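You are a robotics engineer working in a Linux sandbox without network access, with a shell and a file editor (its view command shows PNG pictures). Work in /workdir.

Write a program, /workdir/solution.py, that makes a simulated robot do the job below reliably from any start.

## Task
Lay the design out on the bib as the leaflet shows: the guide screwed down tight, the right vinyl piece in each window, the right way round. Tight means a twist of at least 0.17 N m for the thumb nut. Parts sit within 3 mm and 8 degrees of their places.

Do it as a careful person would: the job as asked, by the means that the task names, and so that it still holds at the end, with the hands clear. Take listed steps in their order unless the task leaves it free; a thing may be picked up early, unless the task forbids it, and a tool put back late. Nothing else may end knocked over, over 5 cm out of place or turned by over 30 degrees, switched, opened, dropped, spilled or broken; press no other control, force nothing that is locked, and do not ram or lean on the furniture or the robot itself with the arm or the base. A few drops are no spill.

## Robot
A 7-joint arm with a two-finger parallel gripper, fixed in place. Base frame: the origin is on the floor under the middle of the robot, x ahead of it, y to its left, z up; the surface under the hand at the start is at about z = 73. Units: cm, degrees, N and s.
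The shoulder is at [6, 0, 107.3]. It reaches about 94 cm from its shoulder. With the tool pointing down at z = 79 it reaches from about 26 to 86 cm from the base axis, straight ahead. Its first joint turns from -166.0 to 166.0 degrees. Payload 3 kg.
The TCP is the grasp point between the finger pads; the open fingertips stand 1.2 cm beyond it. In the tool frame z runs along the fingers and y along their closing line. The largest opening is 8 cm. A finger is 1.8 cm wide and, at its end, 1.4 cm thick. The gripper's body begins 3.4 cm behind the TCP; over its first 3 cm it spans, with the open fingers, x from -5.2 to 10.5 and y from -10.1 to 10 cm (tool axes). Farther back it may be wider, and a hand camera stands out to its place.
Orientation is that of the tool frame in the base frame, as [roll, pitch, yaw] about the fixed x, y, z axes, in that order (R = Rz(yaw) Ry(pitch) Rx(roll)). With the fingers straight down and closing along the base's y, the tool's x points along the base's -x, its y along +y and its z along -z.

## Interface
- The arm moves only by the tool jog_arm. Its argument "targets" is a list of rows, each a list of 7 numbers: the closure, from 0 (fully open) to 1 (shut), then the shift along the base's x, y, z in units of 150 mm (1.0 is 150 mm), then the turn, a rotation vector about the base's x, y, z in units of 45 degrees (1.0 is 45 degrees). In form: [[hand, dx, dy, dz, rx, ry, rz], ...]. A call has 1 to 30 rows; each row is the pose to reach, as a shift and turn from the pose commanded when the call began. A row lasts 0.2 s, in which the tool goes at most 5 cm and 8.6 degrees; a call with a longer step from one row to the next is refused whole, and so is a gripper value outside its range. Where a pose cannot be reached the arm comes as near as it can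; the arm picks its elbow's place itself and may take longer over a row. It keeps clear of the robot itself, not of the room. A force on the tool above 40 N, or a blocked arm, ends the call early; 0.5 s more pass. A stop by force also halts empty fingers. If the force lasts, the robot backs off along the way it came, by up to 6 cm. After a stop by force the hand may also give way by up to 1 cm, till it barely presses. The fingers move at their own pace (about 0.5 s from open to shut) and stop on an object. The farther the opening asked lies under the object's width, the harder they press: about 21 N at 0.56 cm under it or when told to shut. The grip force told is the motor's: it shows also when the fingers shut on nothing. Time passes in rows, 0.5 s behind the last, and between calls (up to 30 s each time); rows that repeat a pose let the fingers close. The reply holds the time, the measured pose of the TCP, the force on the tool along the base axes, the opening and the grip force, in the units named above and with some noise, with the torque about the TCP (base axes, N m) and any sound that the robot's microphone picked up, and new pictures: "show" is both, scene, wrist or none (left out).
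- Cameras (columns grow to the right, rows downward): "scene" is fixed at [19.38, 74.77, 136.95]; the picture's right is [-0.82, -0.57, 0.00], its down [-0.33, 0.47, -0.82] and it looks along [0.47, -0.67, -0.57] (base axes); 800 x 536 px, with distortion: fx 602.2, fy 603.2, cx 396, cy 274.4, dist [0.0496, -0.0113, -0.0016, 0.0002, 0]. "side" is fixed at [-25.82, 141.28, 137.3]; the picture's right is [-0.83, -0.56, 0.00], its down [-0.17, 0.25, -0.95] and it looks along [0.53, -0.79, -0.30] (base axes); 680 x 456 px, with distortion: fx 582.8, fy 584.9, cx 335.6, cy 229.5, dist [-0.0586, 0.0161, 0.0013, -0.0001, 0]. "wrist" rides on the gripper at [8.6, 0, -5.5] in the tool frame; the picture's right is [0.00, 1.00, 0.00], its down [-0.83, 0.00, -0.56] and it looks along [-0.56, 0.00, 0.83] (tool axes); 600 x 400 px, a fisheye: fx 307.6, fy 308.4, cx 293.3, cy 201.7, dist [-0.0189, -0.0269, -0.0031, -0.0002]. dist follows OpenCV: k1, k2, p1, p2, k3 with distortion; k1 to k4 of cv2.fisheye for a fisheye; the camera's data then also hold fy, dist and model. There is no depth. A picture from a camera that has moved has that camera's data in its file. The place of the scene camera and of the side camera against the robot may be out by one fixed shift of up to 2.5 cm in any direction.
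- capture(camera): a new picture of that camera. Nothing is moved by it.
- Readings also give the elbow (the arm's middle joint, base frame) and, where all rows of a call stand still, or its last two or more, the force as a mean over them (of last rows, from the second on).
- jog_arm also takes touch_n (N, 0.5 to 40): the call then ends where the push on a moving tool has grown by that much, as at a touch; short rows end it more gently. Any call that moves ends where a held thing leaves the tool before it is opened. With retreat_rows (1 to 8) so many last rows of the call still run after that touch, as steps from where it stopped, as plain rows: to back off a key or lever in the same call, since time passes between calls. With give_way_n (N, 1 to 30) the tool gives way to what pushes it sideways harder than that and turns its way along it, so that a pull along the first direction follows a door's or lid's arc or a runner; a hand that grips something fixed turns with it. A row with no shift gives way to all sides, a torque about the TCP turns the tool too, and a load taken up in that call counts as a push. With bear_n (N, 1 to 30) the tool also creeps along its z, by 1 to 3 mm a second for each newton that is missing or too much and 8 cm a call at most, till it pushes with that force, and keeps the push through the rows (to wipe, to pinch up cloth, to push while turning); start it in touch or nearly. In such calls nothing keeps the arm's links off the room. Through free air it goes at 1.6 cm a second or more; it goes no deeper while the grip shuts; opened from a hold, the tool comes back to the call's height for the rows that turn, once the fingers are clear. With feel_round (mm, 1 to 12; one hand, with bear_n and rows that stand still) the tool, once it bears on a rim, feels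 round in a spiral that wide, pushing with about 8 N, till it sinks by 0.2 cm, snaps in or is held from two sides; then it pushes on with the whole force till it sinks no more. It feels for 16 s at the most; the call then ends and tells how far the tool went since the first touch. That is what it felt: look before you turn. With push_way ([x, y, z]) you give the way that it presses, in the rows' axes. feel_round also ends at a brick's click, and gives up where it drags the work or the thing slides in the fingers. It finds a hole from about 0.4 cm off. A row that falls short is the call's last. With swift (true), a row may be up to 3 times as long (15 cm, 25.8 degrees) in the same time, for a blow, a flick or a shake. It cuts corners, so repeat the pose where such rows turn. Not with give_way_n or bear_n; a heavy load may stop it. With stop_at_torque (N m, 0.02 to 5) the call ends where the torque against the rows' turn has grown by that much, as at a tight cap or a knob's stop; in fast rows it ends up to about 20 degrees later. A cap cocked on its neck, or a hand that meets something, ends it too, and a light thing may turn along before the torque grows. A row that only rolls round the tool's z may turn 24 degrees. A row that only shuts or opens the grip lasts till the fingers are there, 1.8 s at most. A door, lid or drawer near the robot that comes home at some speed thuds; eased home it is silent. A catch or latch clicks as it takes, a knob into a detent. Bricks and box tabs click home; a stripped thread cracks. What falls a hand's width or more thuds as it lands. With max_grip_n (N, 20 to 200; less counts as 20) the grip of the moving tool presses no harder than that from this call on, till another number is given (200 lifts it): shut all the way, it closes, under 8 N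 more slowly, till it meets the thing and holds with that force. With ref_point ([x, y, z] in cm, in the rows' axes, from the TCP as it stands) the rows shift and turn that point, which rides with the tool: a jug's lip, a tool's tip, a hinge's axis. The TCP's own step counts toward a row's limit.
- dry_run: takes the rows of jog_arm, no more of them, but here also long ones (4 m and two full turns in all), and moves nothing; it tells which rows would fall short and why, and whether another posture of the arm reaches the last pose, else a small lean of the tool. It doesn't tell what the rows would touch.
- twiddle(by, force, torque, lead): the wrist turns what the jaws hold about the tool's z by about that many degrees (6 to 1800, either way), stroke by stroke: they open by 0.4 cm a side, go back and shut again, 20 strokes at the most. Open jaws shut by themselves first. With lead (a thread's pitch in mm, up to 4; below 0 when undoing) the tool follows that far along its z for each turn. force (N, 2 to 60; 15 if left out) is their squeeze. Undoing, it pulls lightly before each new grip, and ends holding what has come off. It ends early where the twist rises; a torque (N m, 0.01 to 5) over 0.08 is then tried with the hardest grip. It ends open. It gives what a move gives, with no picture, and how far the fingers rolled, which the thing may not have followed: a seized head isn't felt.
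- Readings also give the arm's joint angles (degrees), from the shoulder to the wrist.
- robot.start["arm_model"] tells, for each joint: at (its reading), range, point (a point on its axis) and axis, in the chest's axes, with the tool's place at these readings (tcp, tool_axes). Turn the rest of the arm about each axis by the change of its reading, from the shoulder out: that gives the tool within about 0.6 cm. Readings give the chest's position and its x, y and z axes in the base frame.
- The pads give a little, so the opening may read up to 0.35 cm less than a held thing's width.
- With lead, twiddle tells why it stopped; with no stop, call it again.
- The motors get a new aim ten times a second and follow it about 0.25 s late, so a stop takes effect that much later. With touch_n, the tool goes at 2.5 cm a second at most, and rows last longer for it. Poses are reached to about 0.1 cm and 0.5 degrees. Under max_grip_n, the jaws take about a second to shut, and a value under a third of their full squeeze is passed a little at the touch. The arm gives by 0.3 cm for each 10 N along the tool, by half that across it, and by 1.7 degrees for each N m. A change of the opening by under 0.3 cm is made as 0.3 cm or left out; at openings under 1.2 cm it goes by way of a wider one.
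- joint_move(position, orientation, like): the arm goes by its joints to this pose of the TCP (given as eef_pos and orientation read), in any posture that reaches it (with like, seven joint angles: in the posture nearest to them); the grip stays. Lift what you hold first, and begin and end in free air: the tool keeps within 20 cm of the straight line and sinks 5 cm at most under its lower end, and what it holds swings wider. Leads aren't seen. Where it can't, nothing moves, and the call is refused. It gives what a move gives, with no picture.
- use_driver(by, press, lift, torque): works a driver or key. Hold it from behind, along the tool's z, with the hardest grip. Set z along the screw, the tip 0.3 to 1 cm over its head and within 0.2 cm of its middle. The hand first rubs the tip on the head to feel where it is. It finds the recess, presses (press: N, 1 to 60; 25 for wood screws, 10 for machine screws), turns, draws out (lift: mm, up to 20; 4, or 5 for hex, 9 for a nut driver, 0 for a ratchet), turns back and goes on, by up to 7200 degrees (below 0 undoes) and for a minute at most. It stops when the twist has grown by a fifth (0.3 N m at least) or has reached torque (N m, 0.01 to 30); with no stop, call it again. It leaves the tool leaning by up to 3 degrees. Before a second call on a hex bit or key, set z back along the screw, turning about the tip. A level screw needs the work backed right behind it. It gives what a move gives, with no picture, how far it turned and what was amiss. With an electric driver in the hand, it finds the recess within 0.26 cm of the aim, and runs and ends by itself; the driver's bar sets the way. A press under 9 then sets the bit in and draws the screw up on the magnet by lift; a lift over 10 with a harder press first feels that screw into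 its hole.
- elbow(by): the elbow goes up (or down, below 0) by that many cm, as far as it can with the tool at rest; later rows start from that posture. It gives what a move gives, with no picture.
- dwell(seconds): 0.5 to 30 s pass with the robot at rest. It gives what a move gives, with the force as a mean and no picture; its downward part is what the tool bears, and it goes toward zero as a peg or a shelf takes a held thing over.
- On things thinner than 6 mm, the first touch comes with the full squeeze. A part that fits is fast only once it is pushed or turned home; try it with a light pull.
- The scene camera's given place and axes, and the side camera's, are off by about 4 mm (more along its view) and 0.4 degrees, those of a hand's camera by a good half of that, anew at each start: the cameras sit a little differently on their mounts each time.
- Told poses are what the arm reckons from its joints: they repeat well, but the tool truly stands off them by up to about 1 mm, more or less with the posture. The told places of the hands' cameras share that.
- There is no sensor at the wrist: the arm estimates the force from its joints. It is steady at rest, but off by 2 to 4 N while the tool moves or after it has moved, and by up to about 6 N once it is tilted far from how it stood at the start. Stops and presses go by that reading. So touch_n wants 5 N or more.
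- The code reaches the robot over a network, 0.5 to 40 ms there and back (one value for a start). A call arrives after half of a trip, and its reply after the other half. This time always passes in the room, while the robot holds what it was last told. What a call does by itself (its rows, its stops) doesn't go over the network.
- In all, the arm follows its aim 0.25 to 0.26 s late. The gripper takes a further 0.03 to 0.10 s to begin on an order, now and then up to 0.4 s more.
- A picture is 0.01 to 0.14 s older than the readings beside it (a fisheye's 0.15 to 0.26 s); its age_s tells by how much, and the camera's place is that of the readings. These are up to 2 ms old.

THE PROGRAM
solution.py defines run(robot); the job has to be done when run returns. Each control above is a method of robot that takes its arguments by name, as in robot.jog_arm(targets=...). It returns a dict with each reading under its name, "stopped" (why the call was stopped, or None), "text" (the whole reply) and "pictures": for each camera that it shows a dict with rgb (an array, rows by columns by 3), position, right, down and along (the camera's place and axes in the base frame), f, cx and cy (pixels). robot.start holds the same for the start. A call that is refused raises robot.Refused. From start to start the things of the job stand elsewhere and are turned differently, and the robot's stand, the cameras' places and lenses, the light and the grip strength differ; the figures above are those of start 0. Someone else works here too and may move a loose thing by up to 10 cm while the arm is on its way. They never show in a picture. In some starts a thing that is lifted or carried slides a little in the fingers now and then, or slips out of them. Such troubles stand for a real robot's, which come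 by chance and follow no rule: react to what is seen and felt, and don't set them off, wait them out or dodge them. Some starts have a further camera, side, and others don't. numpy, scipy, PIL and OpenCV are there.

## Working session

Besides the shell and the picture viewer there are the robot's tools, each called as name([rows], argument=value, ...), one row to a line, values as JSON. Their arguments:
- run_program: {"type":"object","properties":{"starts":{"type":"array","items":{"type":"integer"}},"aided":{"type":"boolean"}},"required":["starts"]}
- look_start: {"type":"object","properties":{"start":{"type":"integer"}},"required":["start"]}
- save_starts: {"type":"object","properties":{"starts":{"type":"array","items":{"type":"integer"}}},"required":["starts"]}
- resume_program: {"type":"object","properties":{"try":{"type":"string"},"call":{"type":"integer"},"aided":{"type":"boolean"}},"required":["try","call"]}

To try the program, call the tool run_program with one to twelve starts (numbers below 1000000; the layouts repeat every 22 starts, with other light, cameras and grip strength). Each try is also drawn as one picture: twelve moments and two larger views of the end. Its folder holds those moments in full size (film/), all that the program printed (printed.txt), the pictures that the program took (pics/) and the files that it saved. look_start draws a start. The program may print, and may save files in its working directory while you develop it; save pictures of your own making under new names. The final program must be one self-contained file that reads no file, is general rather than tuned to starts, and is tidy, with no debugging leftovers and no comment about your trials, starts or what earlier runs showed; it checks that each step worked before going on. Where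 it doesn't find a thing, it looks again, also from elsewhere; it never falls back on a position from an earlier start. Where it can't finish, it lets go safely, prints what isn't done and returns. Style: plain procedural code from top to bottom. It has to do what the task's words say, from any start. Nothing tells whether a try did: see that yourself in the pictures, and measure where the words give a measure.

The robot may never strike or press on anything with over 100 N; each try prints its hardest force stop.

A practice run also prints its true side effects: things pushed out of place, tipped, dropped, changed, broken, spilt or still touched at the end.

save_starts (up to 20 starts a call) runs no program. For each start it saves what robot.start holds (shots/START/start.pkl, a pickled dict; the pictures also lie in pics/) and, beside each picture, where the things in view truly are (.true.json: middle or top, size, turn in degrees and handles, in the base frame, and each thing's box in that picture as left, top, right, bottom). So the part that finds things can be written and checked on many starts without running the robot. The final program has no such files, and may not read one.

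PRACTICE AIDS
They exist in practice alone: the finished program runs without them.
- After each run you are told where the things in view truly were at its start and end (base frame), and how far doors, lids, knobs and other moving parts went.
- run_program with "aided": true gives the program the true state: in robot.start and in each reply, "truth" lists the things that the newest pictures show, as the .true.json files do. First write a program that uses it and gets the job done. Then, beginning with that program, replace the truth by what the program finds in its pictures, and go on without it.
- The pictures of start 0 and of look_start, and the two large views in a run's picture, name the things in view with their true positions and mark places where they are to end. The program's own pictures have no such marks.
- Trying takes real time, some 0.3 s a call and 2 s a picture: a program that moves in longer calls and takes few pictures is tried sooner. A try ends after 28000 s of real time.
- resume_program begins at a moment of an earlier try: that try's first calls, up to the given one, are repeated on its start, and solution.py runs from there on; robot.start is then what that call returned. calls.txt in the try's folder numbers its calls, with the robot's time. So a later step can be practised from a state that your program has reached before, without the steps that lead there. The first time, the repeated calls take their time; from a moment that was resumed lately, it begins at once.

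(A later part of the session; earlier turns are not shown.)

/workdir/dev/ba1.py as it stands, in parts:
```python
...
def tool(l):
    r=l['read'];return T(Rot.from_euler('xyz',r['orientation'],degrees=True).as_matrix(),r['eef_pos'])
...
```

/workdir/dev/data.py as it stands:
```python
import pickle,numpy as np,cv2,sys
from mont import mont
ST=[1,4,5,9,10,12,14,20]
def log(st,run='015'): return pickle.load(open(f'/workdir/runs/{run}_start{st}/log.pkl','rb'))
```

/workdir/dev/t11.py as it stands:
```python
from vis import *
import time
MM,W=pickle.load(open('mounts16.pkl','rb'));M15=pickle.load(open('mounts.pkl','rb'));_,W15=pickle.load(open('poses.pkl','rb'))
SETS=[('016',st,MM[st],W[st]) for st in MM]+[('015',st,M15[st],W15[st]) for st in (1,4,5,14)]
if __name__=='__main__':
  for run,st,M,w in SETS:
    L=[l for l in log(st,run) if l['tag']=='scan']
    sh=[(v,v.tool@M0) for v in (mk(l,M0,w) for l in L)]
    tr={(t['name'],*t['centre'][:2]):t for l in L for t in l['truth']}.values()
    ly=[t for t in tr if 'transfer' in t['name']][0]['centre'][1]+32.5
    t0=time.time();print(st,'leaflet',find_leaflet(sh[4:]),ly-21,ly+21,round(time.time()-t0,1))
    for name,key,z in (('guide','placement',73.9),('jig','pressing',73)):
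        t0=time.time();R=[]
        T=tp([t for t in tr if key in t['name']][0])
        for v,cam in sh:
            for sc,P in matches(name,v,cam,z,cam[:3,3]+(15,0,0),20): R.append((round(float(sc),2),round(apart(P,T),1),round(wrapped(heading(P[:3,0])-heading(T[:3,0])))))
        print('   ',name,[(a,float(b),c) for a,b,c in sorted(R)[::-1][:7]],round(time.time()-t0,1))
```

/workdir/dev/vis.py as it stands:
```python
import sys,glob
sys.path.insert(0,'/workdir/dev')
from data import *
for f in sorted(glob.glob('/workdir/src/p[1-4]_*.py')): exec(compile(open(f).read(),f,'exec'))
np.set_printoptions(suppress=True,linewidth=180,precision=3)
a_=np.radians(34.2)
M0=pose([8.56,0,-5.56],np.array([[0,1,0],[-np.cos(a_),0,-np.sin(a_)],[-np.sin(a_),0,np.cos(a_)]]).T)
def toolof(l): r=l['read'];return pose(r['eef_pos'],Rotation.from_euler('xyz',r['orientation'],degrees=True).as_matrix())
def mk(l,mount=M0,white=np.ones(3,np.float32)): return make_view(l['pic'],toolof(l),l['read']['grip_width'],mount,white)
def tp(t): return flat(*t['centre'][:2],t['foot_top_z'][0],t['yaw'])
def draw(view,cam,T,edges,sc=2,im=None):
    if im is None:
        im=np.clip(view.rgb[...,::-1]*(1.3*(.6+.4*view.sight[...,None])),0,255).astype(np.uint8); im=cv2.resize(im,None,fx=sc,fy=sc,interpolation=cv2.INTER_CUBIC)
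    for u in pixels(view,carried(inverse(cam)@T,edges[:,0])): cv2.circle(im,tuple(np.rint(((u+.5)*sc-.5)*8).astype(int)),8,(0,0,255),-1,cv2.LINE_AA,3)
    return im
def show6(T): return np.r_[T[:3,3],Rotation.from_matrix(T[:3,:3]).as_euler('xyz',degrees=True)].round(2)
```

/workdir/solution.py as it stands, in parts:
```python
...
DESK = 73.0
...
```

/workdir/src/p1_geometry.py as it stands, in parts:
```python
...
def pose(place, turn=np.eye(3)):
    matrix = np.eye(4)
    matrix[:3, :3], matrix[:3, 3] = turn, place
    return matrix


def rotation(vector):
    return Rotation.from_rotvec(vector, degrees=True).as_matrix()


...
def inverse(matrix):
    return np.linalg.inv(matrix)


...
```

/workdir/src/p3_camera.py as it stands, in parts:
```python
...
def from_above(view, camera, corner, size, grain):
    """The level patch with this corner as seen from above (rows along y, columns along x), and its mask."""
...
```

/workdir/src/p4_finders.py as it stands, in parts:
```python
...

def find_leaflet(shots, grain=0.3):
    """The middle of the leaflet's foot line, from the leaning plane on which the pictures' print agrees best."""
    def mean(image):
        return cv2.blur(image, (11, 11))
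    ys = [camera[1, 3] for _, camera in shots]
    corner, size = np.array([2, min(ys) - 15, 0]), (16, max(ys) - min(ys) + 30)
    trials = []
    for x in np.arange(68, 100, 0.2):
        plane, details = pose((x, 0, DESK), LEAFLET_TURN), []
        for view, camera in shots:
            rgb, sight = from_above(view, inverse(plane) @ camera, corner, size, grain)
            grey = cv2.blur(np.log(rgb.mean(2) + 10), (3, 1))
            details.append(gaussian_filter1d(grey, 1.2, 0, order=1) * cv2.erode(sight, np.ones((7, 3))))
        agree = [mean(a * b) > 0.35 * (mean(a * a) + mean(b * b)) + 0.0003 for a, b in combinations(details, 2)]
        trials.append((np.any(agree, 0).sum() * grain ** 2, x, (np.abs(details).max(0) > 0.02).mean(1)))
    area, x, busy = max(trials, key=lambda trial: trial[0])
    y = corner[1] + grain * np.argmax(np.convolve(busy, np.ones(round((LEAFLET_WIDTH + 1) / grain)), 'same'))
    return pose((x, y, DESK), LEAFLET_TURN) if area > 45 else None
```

```bash
cd /workdir; python - <<'E'
p='src/p4_finders.py';s=open(p).read()
s=s.replace("    y = corner[1] + grain","    DBG[:] = [corner[1], busy]\n    y = corner[1] + grain")
open(p,'w').write(s)
E
cd dev; cat > t13.py <<'E'
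from t11 import *
import vis;DBG=vis.DBG=[]
for run,st,M,w in SETS:
    if st not in (9,14,10): continue
    L=[l for l in log(st,run) if l['tag']=='scan']
    tr=list({(t['name'],*t['centre'][:2]):t for l in L for t in l['truth']}.values())
    ly=[t for t in tr if 'transfer' in t['name']][0]['centre'][1]+32.5
    sh=[(v,v.tool@M) for v in (mk(l,M,w) for l in L)]
    F=find_leaflet(sh[4:]);print(st,'leaflet',F[:2,3]-(0,ly),ly)
    print(' '.join('%.0f:%d'%(DBG[0]+.3*k-ly,10*DBG[1][k:k+5].mean()) for k in range(0,len(DBG[1])-5,5)))
E
python t13.py
```

```text
9 leaflet [87.    -5.102] 4.5
-53:0 -51:0 -50:0 -48:0 -47:0 -45:0 -44:0 -42:0 -41:0 -39:0 -38:0 -36:0 -35:0 -33:0 -32:0 -30:0 -29:0 -27:3 -26:5 -24:6 -23:5 -21:5 -20:3 -18:2 -17:2 -15:2 -14:2 -12:4 -11:4 -9:2 -8:2 -6:2 -5:2 -3:2 -2:4 -0:3 1:3 3:4 4:4 6:4 7:3 9:3 10:3 12:3 13:3 15:4 16:4 18:4 19:5 21:4 22:1 24:0 25:0 27:2 28:1 30:0 31:0 33:0 34:0 36:0 37:0 39:0 40:0 42:0 43:0 45:0 46:0 48:1 49:0 51:0 52:0 54:0 55:0 57:0 58:1
10 leaflet [87.     0.399] 9.5
-58:2 -56:1 -55:0 -53:0 -52:0 -50:0 -49:0 -47:0 -46:0 -44:0 -43:0 -41:0 -40:0 -38:0 -37:0 -35:0 -34:0 -32:0 -31:0 -29:0 -28:1 -26:1 -25:0 -23:1 -22:7 -20:4 -19:2 -17:2 -16:2 -14:2 -13:3 -11:5 -10:4 -8:2 -7:2 -5:2 -4:3 -2:3 -1:6 1:2 2:4 4:4 5:4 7:3 8:3 10:4 11:3 13:3 14:4 16:4 17:4 19:5 20:7 22:1 23:0 25:0 26:1 28:0 29:0 31:0 32:0 34:0 35:0 37:0 38:0 40:0 41:0 43:0 44:0 46:0 47:0 49:0 50:0 52:0 53:0
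14 leaflet [86.8   -3.634] 4.5
-53:0 -51:0 -50:0 -48:0 -47:0 -45:0 -44:0 -42:0 -41:0 -39:0 -38:0 -36:0 -35:0 -33:0 -32:0 -30:0 -29:0 -27:2 -26:3 -24:5 -23:5 -21:4 -20:3 -18:2 -17:2 -15:2 -14:2 -12:3 -11:4 -9:3 -8:2 -6:2 -5:2 -3:3 -2:4 -0:4 1:2 3:4 4:4 6:3 7:2 9:2 10:2 12:2 13:2 15:3 16:3 18:3 19:3 21:4 22:1 24:0 25:0 27:2 28:1 30:0 31:0 33:0 34:0 36:0 37:0 39:0 40:0 42:0 43:0 45:0 46:0 48:0 49:0 51:0 52:0 54:0 55:0 57:0 58:0
```

```bash
cd /workdir; python - <<'E'
p='src/p4_finders.py';s=open(p).read()
s=s[:s.index("def find_leaflet")]+'''def find_leaflet(shots, grain=0.3):
    """The leaflet's pose, from the leaning plane on which the pictures' print agrees best."""
    def mean(image):
        return cv2.blur(image, (11, 11))
    ys = [camera[1, 3] for _, camera in shots]
    corner, size = np.array([2, min(ys) - 15, 0]), (16, max(ys) - min(ys) + 30)
    trials = []
    for x in np.arange(68, 100, 0.2):
        plane, details, sights = pose((x, 0, DESK), LEAFLET_TURN), [], []
        for view, camera in shots:
            rgb, sight = from_above(view, inverse(plane) @ camera, corner, size, grain)
            sights.append(cv2.erode(sight, np.ones((7, 3))))
            details.append(gaussian_filter1d(cv2.blur(np.log(rgb.mean(2) + 10), (3, 1)), 1.2, 0, order=1) * sights[-1])
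        agree = [mean(a * b) > 0.35 * (mean(a * a) + mean(b * b)) + 0.0003 for a, b in combinations(details, 2)]
        busy = (np.abs(details) > 0.02).sum((0, 2)) / (np.sum(sights, (0, 2)) + 20)
        trials.append((np.any(agree, 0).sum() * grain ** 2, x, busy))
    area, x, busy = max(trials, key=lambda trial: trial[0])
    y = corner[1] + grain * np.argmax(np.convolve(busy, np.ones(round((LEAFLET_WIDTH + 1) / grain)), 'same'))
    return pose((x, y, DESK), LEAFLET_TURN) if area > 45 else None
'''
open(p,'w').write(s)
E
cd dev; cat > t13.py <<'E'
from t11 import *
for run,st,M,w in SETS:
    L=[l for l in log(st,run) if l['tag']=='scan']
    tr=list({(t['name'],*t['centre'][:2]):t for l in L for t in l['truth']}.values())
    ly=[t for t in tr if 'transfer' in t['name']][0]['centre'][1]+32.5
    sh=[(v,v.tool@M) for v in (mk(l,M,w) for l in L)]
    F=find_leaflet(sh[4:]);print(st,'leaflet',F[:2,3]-(0,ly),ly,end=' ')
    B=[l for l in log(st,run) if l['tag']=='board']
    if B:
        sh=[(v,v.tool@M) for v in (mk(l,M,w) for l in B)]
        import vis
        for lean in (60,62.5,65):
            vis.LEAFLET_TURN=rotation((0,-lean,0));F=find_leaflet(sh);print(lean,F[:2,3]-(0,ly),end=' ')
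        vis.LEAFLET_TURN=rotation((0,-62.5,0))
    print()
E
python t13.py
```

```text
9 leaflet [87.    -0.302] 4.5 
10 leaflet [87.    -0.201] 9.5 
12 leaflet [87.    -0.133] -0.5 
18 leaflet [87.    -0.125] -0.5 
20 leaflet [86.8   -0.089] -0.5 
23 leaflet [87.    -0.199] 9.5 
1 leaflet [86.8   -0.232] 9.5 60 [86.6    0.163] 62.5 [87.     0.163] 65 [87.6   -0.137] 
4 leaflet [86.8   -0.216] 19.5 60 [86.4    0.115] 62.5 [87.    -0.185] 65 [87.6   -0.185] 
5 leaflet [86.8    0.095] -0.5 60 [86.4    0.078] 62.5 [87.     0.078] 65 [87.4    0.378] 
14 leaflet [86.8   -0.034] 4.5 60 [86.4    0.006] 62.5 [86.8    0.006] 65 [87.4    0.306] 
```

```bash
cd /workdir; for r in 008 009 010; do echo == $r; cut -c1-420 runs/${r}_start0/printed.txt | grep -v "^joint\|^elbow\|^chest\|^joints\|^orient\|^ft_force\|^clock" | tail -32; done
```

```text
== 008
   TRUTH thumb nut [63.6, 13.7, 78.1] 43.0 0 [77.4, 78.8]
   TRUTH thumb nut [81.7, 28.6, 74.2] -94.0 0 [73.5, 74.9]
go [63.62 13.73 78.6 ] eef_pos: [63.64, 13.78, 78.62] | orientation: [-179.9, 0.3, -160.1] | mean force: [-1.18, -0.66, 2.81] | moment: [0.19, -0.02, 0.12] | grip_width: 2.42 | finger_force: 21.3
   TRUTH thumb nut [63.6, 13.8, 77.8] 43.0 1 [77.1, 78.5]
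   TRUTH thumb nut [81.7, 28.6, 74.2] -94.0 0 [73.5, 74.9]
go [63.62 13.73 78.4 ] eef_pos: [63.6, 13.7, 78.39] | orientation: [179.8, -0.3, -160.1] | mean force: [-1.71, 0.9, 2.27] | moment: [0.0, 0.01, 0.03] | grip_width: 2.42 | finger_force: 20.8
   TRUTH thumb nut [63.6, 13.7, 77.6] 43.0 0 [76.9, 78.3]
   TRUTH thumb nut [81.7, 28.6, 74.2] -94.0 0 [73.5, 74.9]
go [63.62 13.73 78.2 ] eef_pos: [63.68, 13.79, 78.15] | orientation: [-179.9, 0.3, -160.1] | mean force: [-1.84, -0.35, 1.11] | moment: [0.21, -0.05, 0.1] | grip_width: 2.41 | finger_force: 20.4
   TRUTH thumb nut [63.6, 13.8, 77.3] 43.0 0 [76.6, 78.0]
   TRUTH thumb nut [81.7, 28.6, 74.2] -94.0 0 [73.5, 74.9]
go [63.62 13.73 78.  ] eef_pos: [63.62, 13.7, 77.98] | orientation: [179.9, -0.1, -159.8] | mean force: [-2.03, -0.29, 0.62] | moment: [0.13, -0.07, 0.15] | grip_width: 2.41 | finger_force: 21.1
   TRUTH thumb nut [63.6, 13.7, 77.2] 43.0 0 [76.5, 77.9]
   TRUTH thumb nut [81.7, 28.6, 74.2] -94.0 0 [73.5, 74.9]
go [63.62 13.73 77.8 ] eef_pos: [63.62, 13.71, 77.93] | orientation: [179.9, 0.0, -159.7] | mean force: [-3.42, 0.22, 2.18] | moment: [0.12, -0.12, 0.13] | grip_width: 2.41 | finger_force: 20.8
   TRUTH thumb nut [63.6, 13.7, 77.1] 42.0 0 [76.4, 77.8]
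   TRUTH thumb nut [81.7, 28.6, 74.2] -94.0 0 [73.5, 74.9]
go [63.62 13.73 77.6 ] eef_pos: [63.63, 13.7, 77.9] | orientation: [179.9, 0.1, -160.2] | mean force: [-5.9, 1.31, 9.92] | moment: [-0.07, -0.07, 0.14] | grip_width: 2.4 | finger_force: 21.6
   TRUTH thumb nut [63.6, 13.7, 77.1] 41.0 0 [76.4, 77.8]
   TRUTH thumb nut [81.7, 28.6, 74.2] -94.0 0 [73.5, 74.9]
TW eef_pos: [63.61, 13.68, 77.53] | orientation: [-179.5, -0.2, 59.3] | mean force: [-1.59, -0.24, 1.9] | moment: [0.07, 0.05, 0.05] | grip_width: 3.78 | finger_force: 0.0 | fingers rolled: 1040.0 | strokes: 7 121.5
dict_keys(['stopped', 'text', 'clock', 'eef_pos', 'orientation', 'ft_force', 'mean force', 'moment', 'grip_width', 'finger_force', 'joint angles', 'elbow', 'chest position', 'chest axes', 'fingers rolled', 'strokes', 'truth', 'pictures'])
   TRUTH thumb nut [63.6, 13.7, 76.8] 75.0 0 [76.1, 77.5]
   TRUTH thumb nut [81.7, 28.6, 74.2] -94.0 0 [73.5, 74.9]
TW eef_pos: [63.61, 13.75, 77.28] | orientation: [179.4, -0.3, 58.5] | mean force: [-1.69, 0.18, 0.12] | moment: [0.1, -0.06, -0.06] | grip_width: 3.78 | finger_force: 0.1 | fingers rolled: 1080.0 | strokes: 7 189.0
dict_keys(['stopped', 'text', 'clock', 'eef_pos', 'orientation', 'ft_force', 'mean force', 'moment', 'grip_width', 'finger_force', 'joint angles', 'elbow', 'chest position', 'chest axes', 'fingers rolled', 'strokes', 'truth', 'pictures'])
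   TRUTH thumb nut [63.6, 13.7, 76.5] 74.0 0 [75.8, 77.2]
   TRUTH thumb nut [81.7, 28.6, 74.2] -94.0 0 [73.5, 74.9]
TW eef_pos: [63.52, 13.77, 77.33] | orientation: [-179.6, 0.4, -103.2] | mean force: [-1.12, 1.89, 0.36] | moment: [-0.13, -0.06, -0.03] | grip_width: 3.78 | finger_force: 0.0 | fingers rolled: 32.0 | strokes: 2 | stopped: the twist at the wrist rose to the torque asked for 208.9
dict_keys(['stopped', 'text', 'clock', 'eef_pos', 'orientation', 'ft_force', 'mean force', 'moment', 'grip_width', 'finger_force', 'joint angles', 'elbow', 'chest position', 'chest axes', 'fingers rolled', 'strokes', 'truth', 'pictures'])
   TRUTH thumb nut [63.5, 13.7, 76.5] 32.0 0 [75.8, 77.2]
   TRUTH thumb nut [81.7, 28.6, 74.2] -94.0 0 [73.5, 74.9]
== 009
go [63.58 13.73 77.3 ] eef_pos: [63.64, 13.73, 77.31] | orientation: [-179.9, 0.0, -89.8] | mean force: [-1.27, -0.44, 0.69] | moment: [0.11, 0.01, -0.01] | grip_width: 4.08 | finger_force: 0.0
grip 0 eef_pos: [63.56, 13.77, 77.31] | orientation: [180.0, 0.0, -89.9] | mean force: [-3.17, -0.19, 1.54] | moment: [-0.01, 0.09, -0.02] | grip_width: 2.43 | finger_force: 21.1
1 -92.6 [0.14, -0.11, 0.16] [-2.44, -0.93, 0.35] 21.6 None None []
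2 -95.6 [0.0, 0.16, 0.05] [-1.45, 0.71, 1.49] 21.2 None None []
3 -98.6 [0.03, -0.23, 0.07] [-3.14, -0.01, 0.89] 20.8 None None [('press', [67.8, 3.4, 75.0], -91.0), ('thumb', [63.6, 13.7, 76.5], 32.0)]
4 -101.8 [0.17, 0.11, 0.14] [-0.96, -0.19, 1.37] 21.1 None None []
5 -104.7 [-0.1, 0.03, 0.13] [0.27, 0.95, 0.51] 21.4 None None []
6 -107.4 [-0.05, -0.02, 0.29] [-0.99, -0.07, 2.51] 20.8 None None [('press', [67.8, 3.4, 75.0], -91.0), ('thumb', [63.6, 13.7, 76.5], 32.0)]
7 -110.5 [0.08, 0.05, 0.16] [-0.44, -1.73, 1.85] 21.3 None None []
8 -113.5 [-0.03, 0.16, 0.2] [-0.79, -0.58, 1.82] 21.2 None None []
9 -116.5 [0.18, 0.22, 0.08] [-0.57, -1.11, 1.97] 20.7 None None [('press', [67.8, 3.4, 75.0], -91.0), ('thumb', [63.6, 13.7, 76.5], 31.0)]
10 -119.5 [0.41, -0.11, 0.3] [-2.14, -1.59, 0.19] 20.7 None None []
11 -122.5 [0.19, -0.04, 0.05] [-2.1, -0.61, 0.85] 20.9 None None []
12 -125.9 [0.19, 0.12, 0.22] [-0.91, -0.76, 1.97] 20.9 None None [('press', [67.8, 3.4, 75.0], -91.0), ('thumb', [63.6, 13.7, 76.5], 31.0)]
13 -128.6 [0.17, 0.03, 0.07] [-1.51, -0.57, 1.92] 21.1 None None []
14 -131.9 [0.3, 0.15, 0.04] [-2.08, -1.05, 1.46] 21.0 None None []
15 -134.7 [0.26, 0.0, 0.24] [-2.2, -0.51, 0.94] 21.0 None None [('press', [67.8, 3.4, 75.0], -91.0), ('thumb', [63.6, 13.7, 76.5], 31.0)]
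eef_pos: [63.59, 13.75, 77.32]
mean force: [-2.2, -0.51, 0.94]
moment: [0.26, 0.0, 0.24]
grip_width: 2.38
finger_force: 21.0
grip 4 eef_pos: [63.59, 13.74, 77.32] | orientation: [179.9, 0.1, -134.7] | mean force: [-2.13, -0.61, 0.69] | moment: [0.22, -0.02, 0.06] | grip_width: 3.98 | finger_force: 0.0
== 010
[('press', [67.8, 3.4, 75.0], -91.0), ('thumb', [63.6, 13.7, 76.5], 74.0)]
0.05 18.0 2 the twist at the wrist rose to the torque asked for 208.5 [63.57, 13.72, 77.26] [179.8, 0.3, 155.0] [] [('press', [67.8, 3.4, 75.0], -91.0), ('thumb', [63.6, 13.7, 76.5], 49.0)]
0.1 2.0 2 the twist at the wrist rose to the torque asked for 219.1 [63.55, 13.73, 77.25] [179.9, 0.2, 150.3] [] [('press', [67.8, 3.4, 75.0], -91.0), ('thumb', [63.6, 13.7, 76.5], 44.0)]
0.15 2.0 2 the twist at the wrist rose to the torque asked for 230.2 [63.53, 13.74, 77.25] [179.9, 0.2, 141.8] [] [('press', [67.8, 3.4, 75.0], -91.0), ('thumb', [63.6, 13.7, 76.5], 37.0)]
0.2 1.0 2 the twist at the wrist rose to the torque asked for 241.5 [63.57, 13.71, 77.26] [180.0, 0.2, 135.8] [] [('press', [67.8, 3.4, 75.0], -91.0), ('thumb', [63.6, 13.7, 76.5], 33.0)]
0.25 63.0 3 the twist at the wrist rose to the torque asked for 262.1 [63.53, 13.7, 77.27] [-180.0, 0.1, 103.7] [] [('press', [67.8, 3.4, 75.0], -91.0), ('thumb', [63.5, 13.7, 76.5], 32.0)]
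0.3 120.0 2 None 278.0 [63.51, 13.72, 77.31] [-179.9, -0.2, 104.2] [] [('press', [67.8, 3.4, 75.0], -91.0), ('thumb', [63.5, 13.7, 76.5], 31.0)]
0.35 120.0 2 None 293.9 [63.52, 13.7, 77.3] [-179.9, -0.2, 103.8] [] [('press', [67.8, 3.4, 75.0], -91.0), ('thumb', [63.5, 13.7, 76.5], 30.0)]
0.4 120.0 2 None 308.9 [63.51, 13.8, 77.31] [-179.8, -0.2, 103.9] [] [('press', [67.8, 3.4, 75.0], -91.0), ('thumb', [63.5, 13.7, 76.5], 30.0)]
0.5 120.0 2 None 323.1 [63.54, 13.7, 77.36] [-180.0, -0.4, 104.2] [] [('press', [67.8, 3.4, 75.0], -91.0), ('thumb', [63.5, 13.7, 76.5], 30.0)]
0.8 120.0 2 None 337.6 [63.47, 13.74, 77.34] [179.9, -0.3, 104.2] [] [('press', [67.8, 3.4, 75.0], -91.0), ('thumb', [63.5, 13.7, 76.5], 29.0)]
eef_pos: [63.47, 13.74, 77.34]
mean force: [0.45, -0.45, 1.31]
moment: [0.16, 0.23, -0.11]
grip_width: 3.78
finger_force: 0.1
fingers rolled: 120.0
strokes: 2
```

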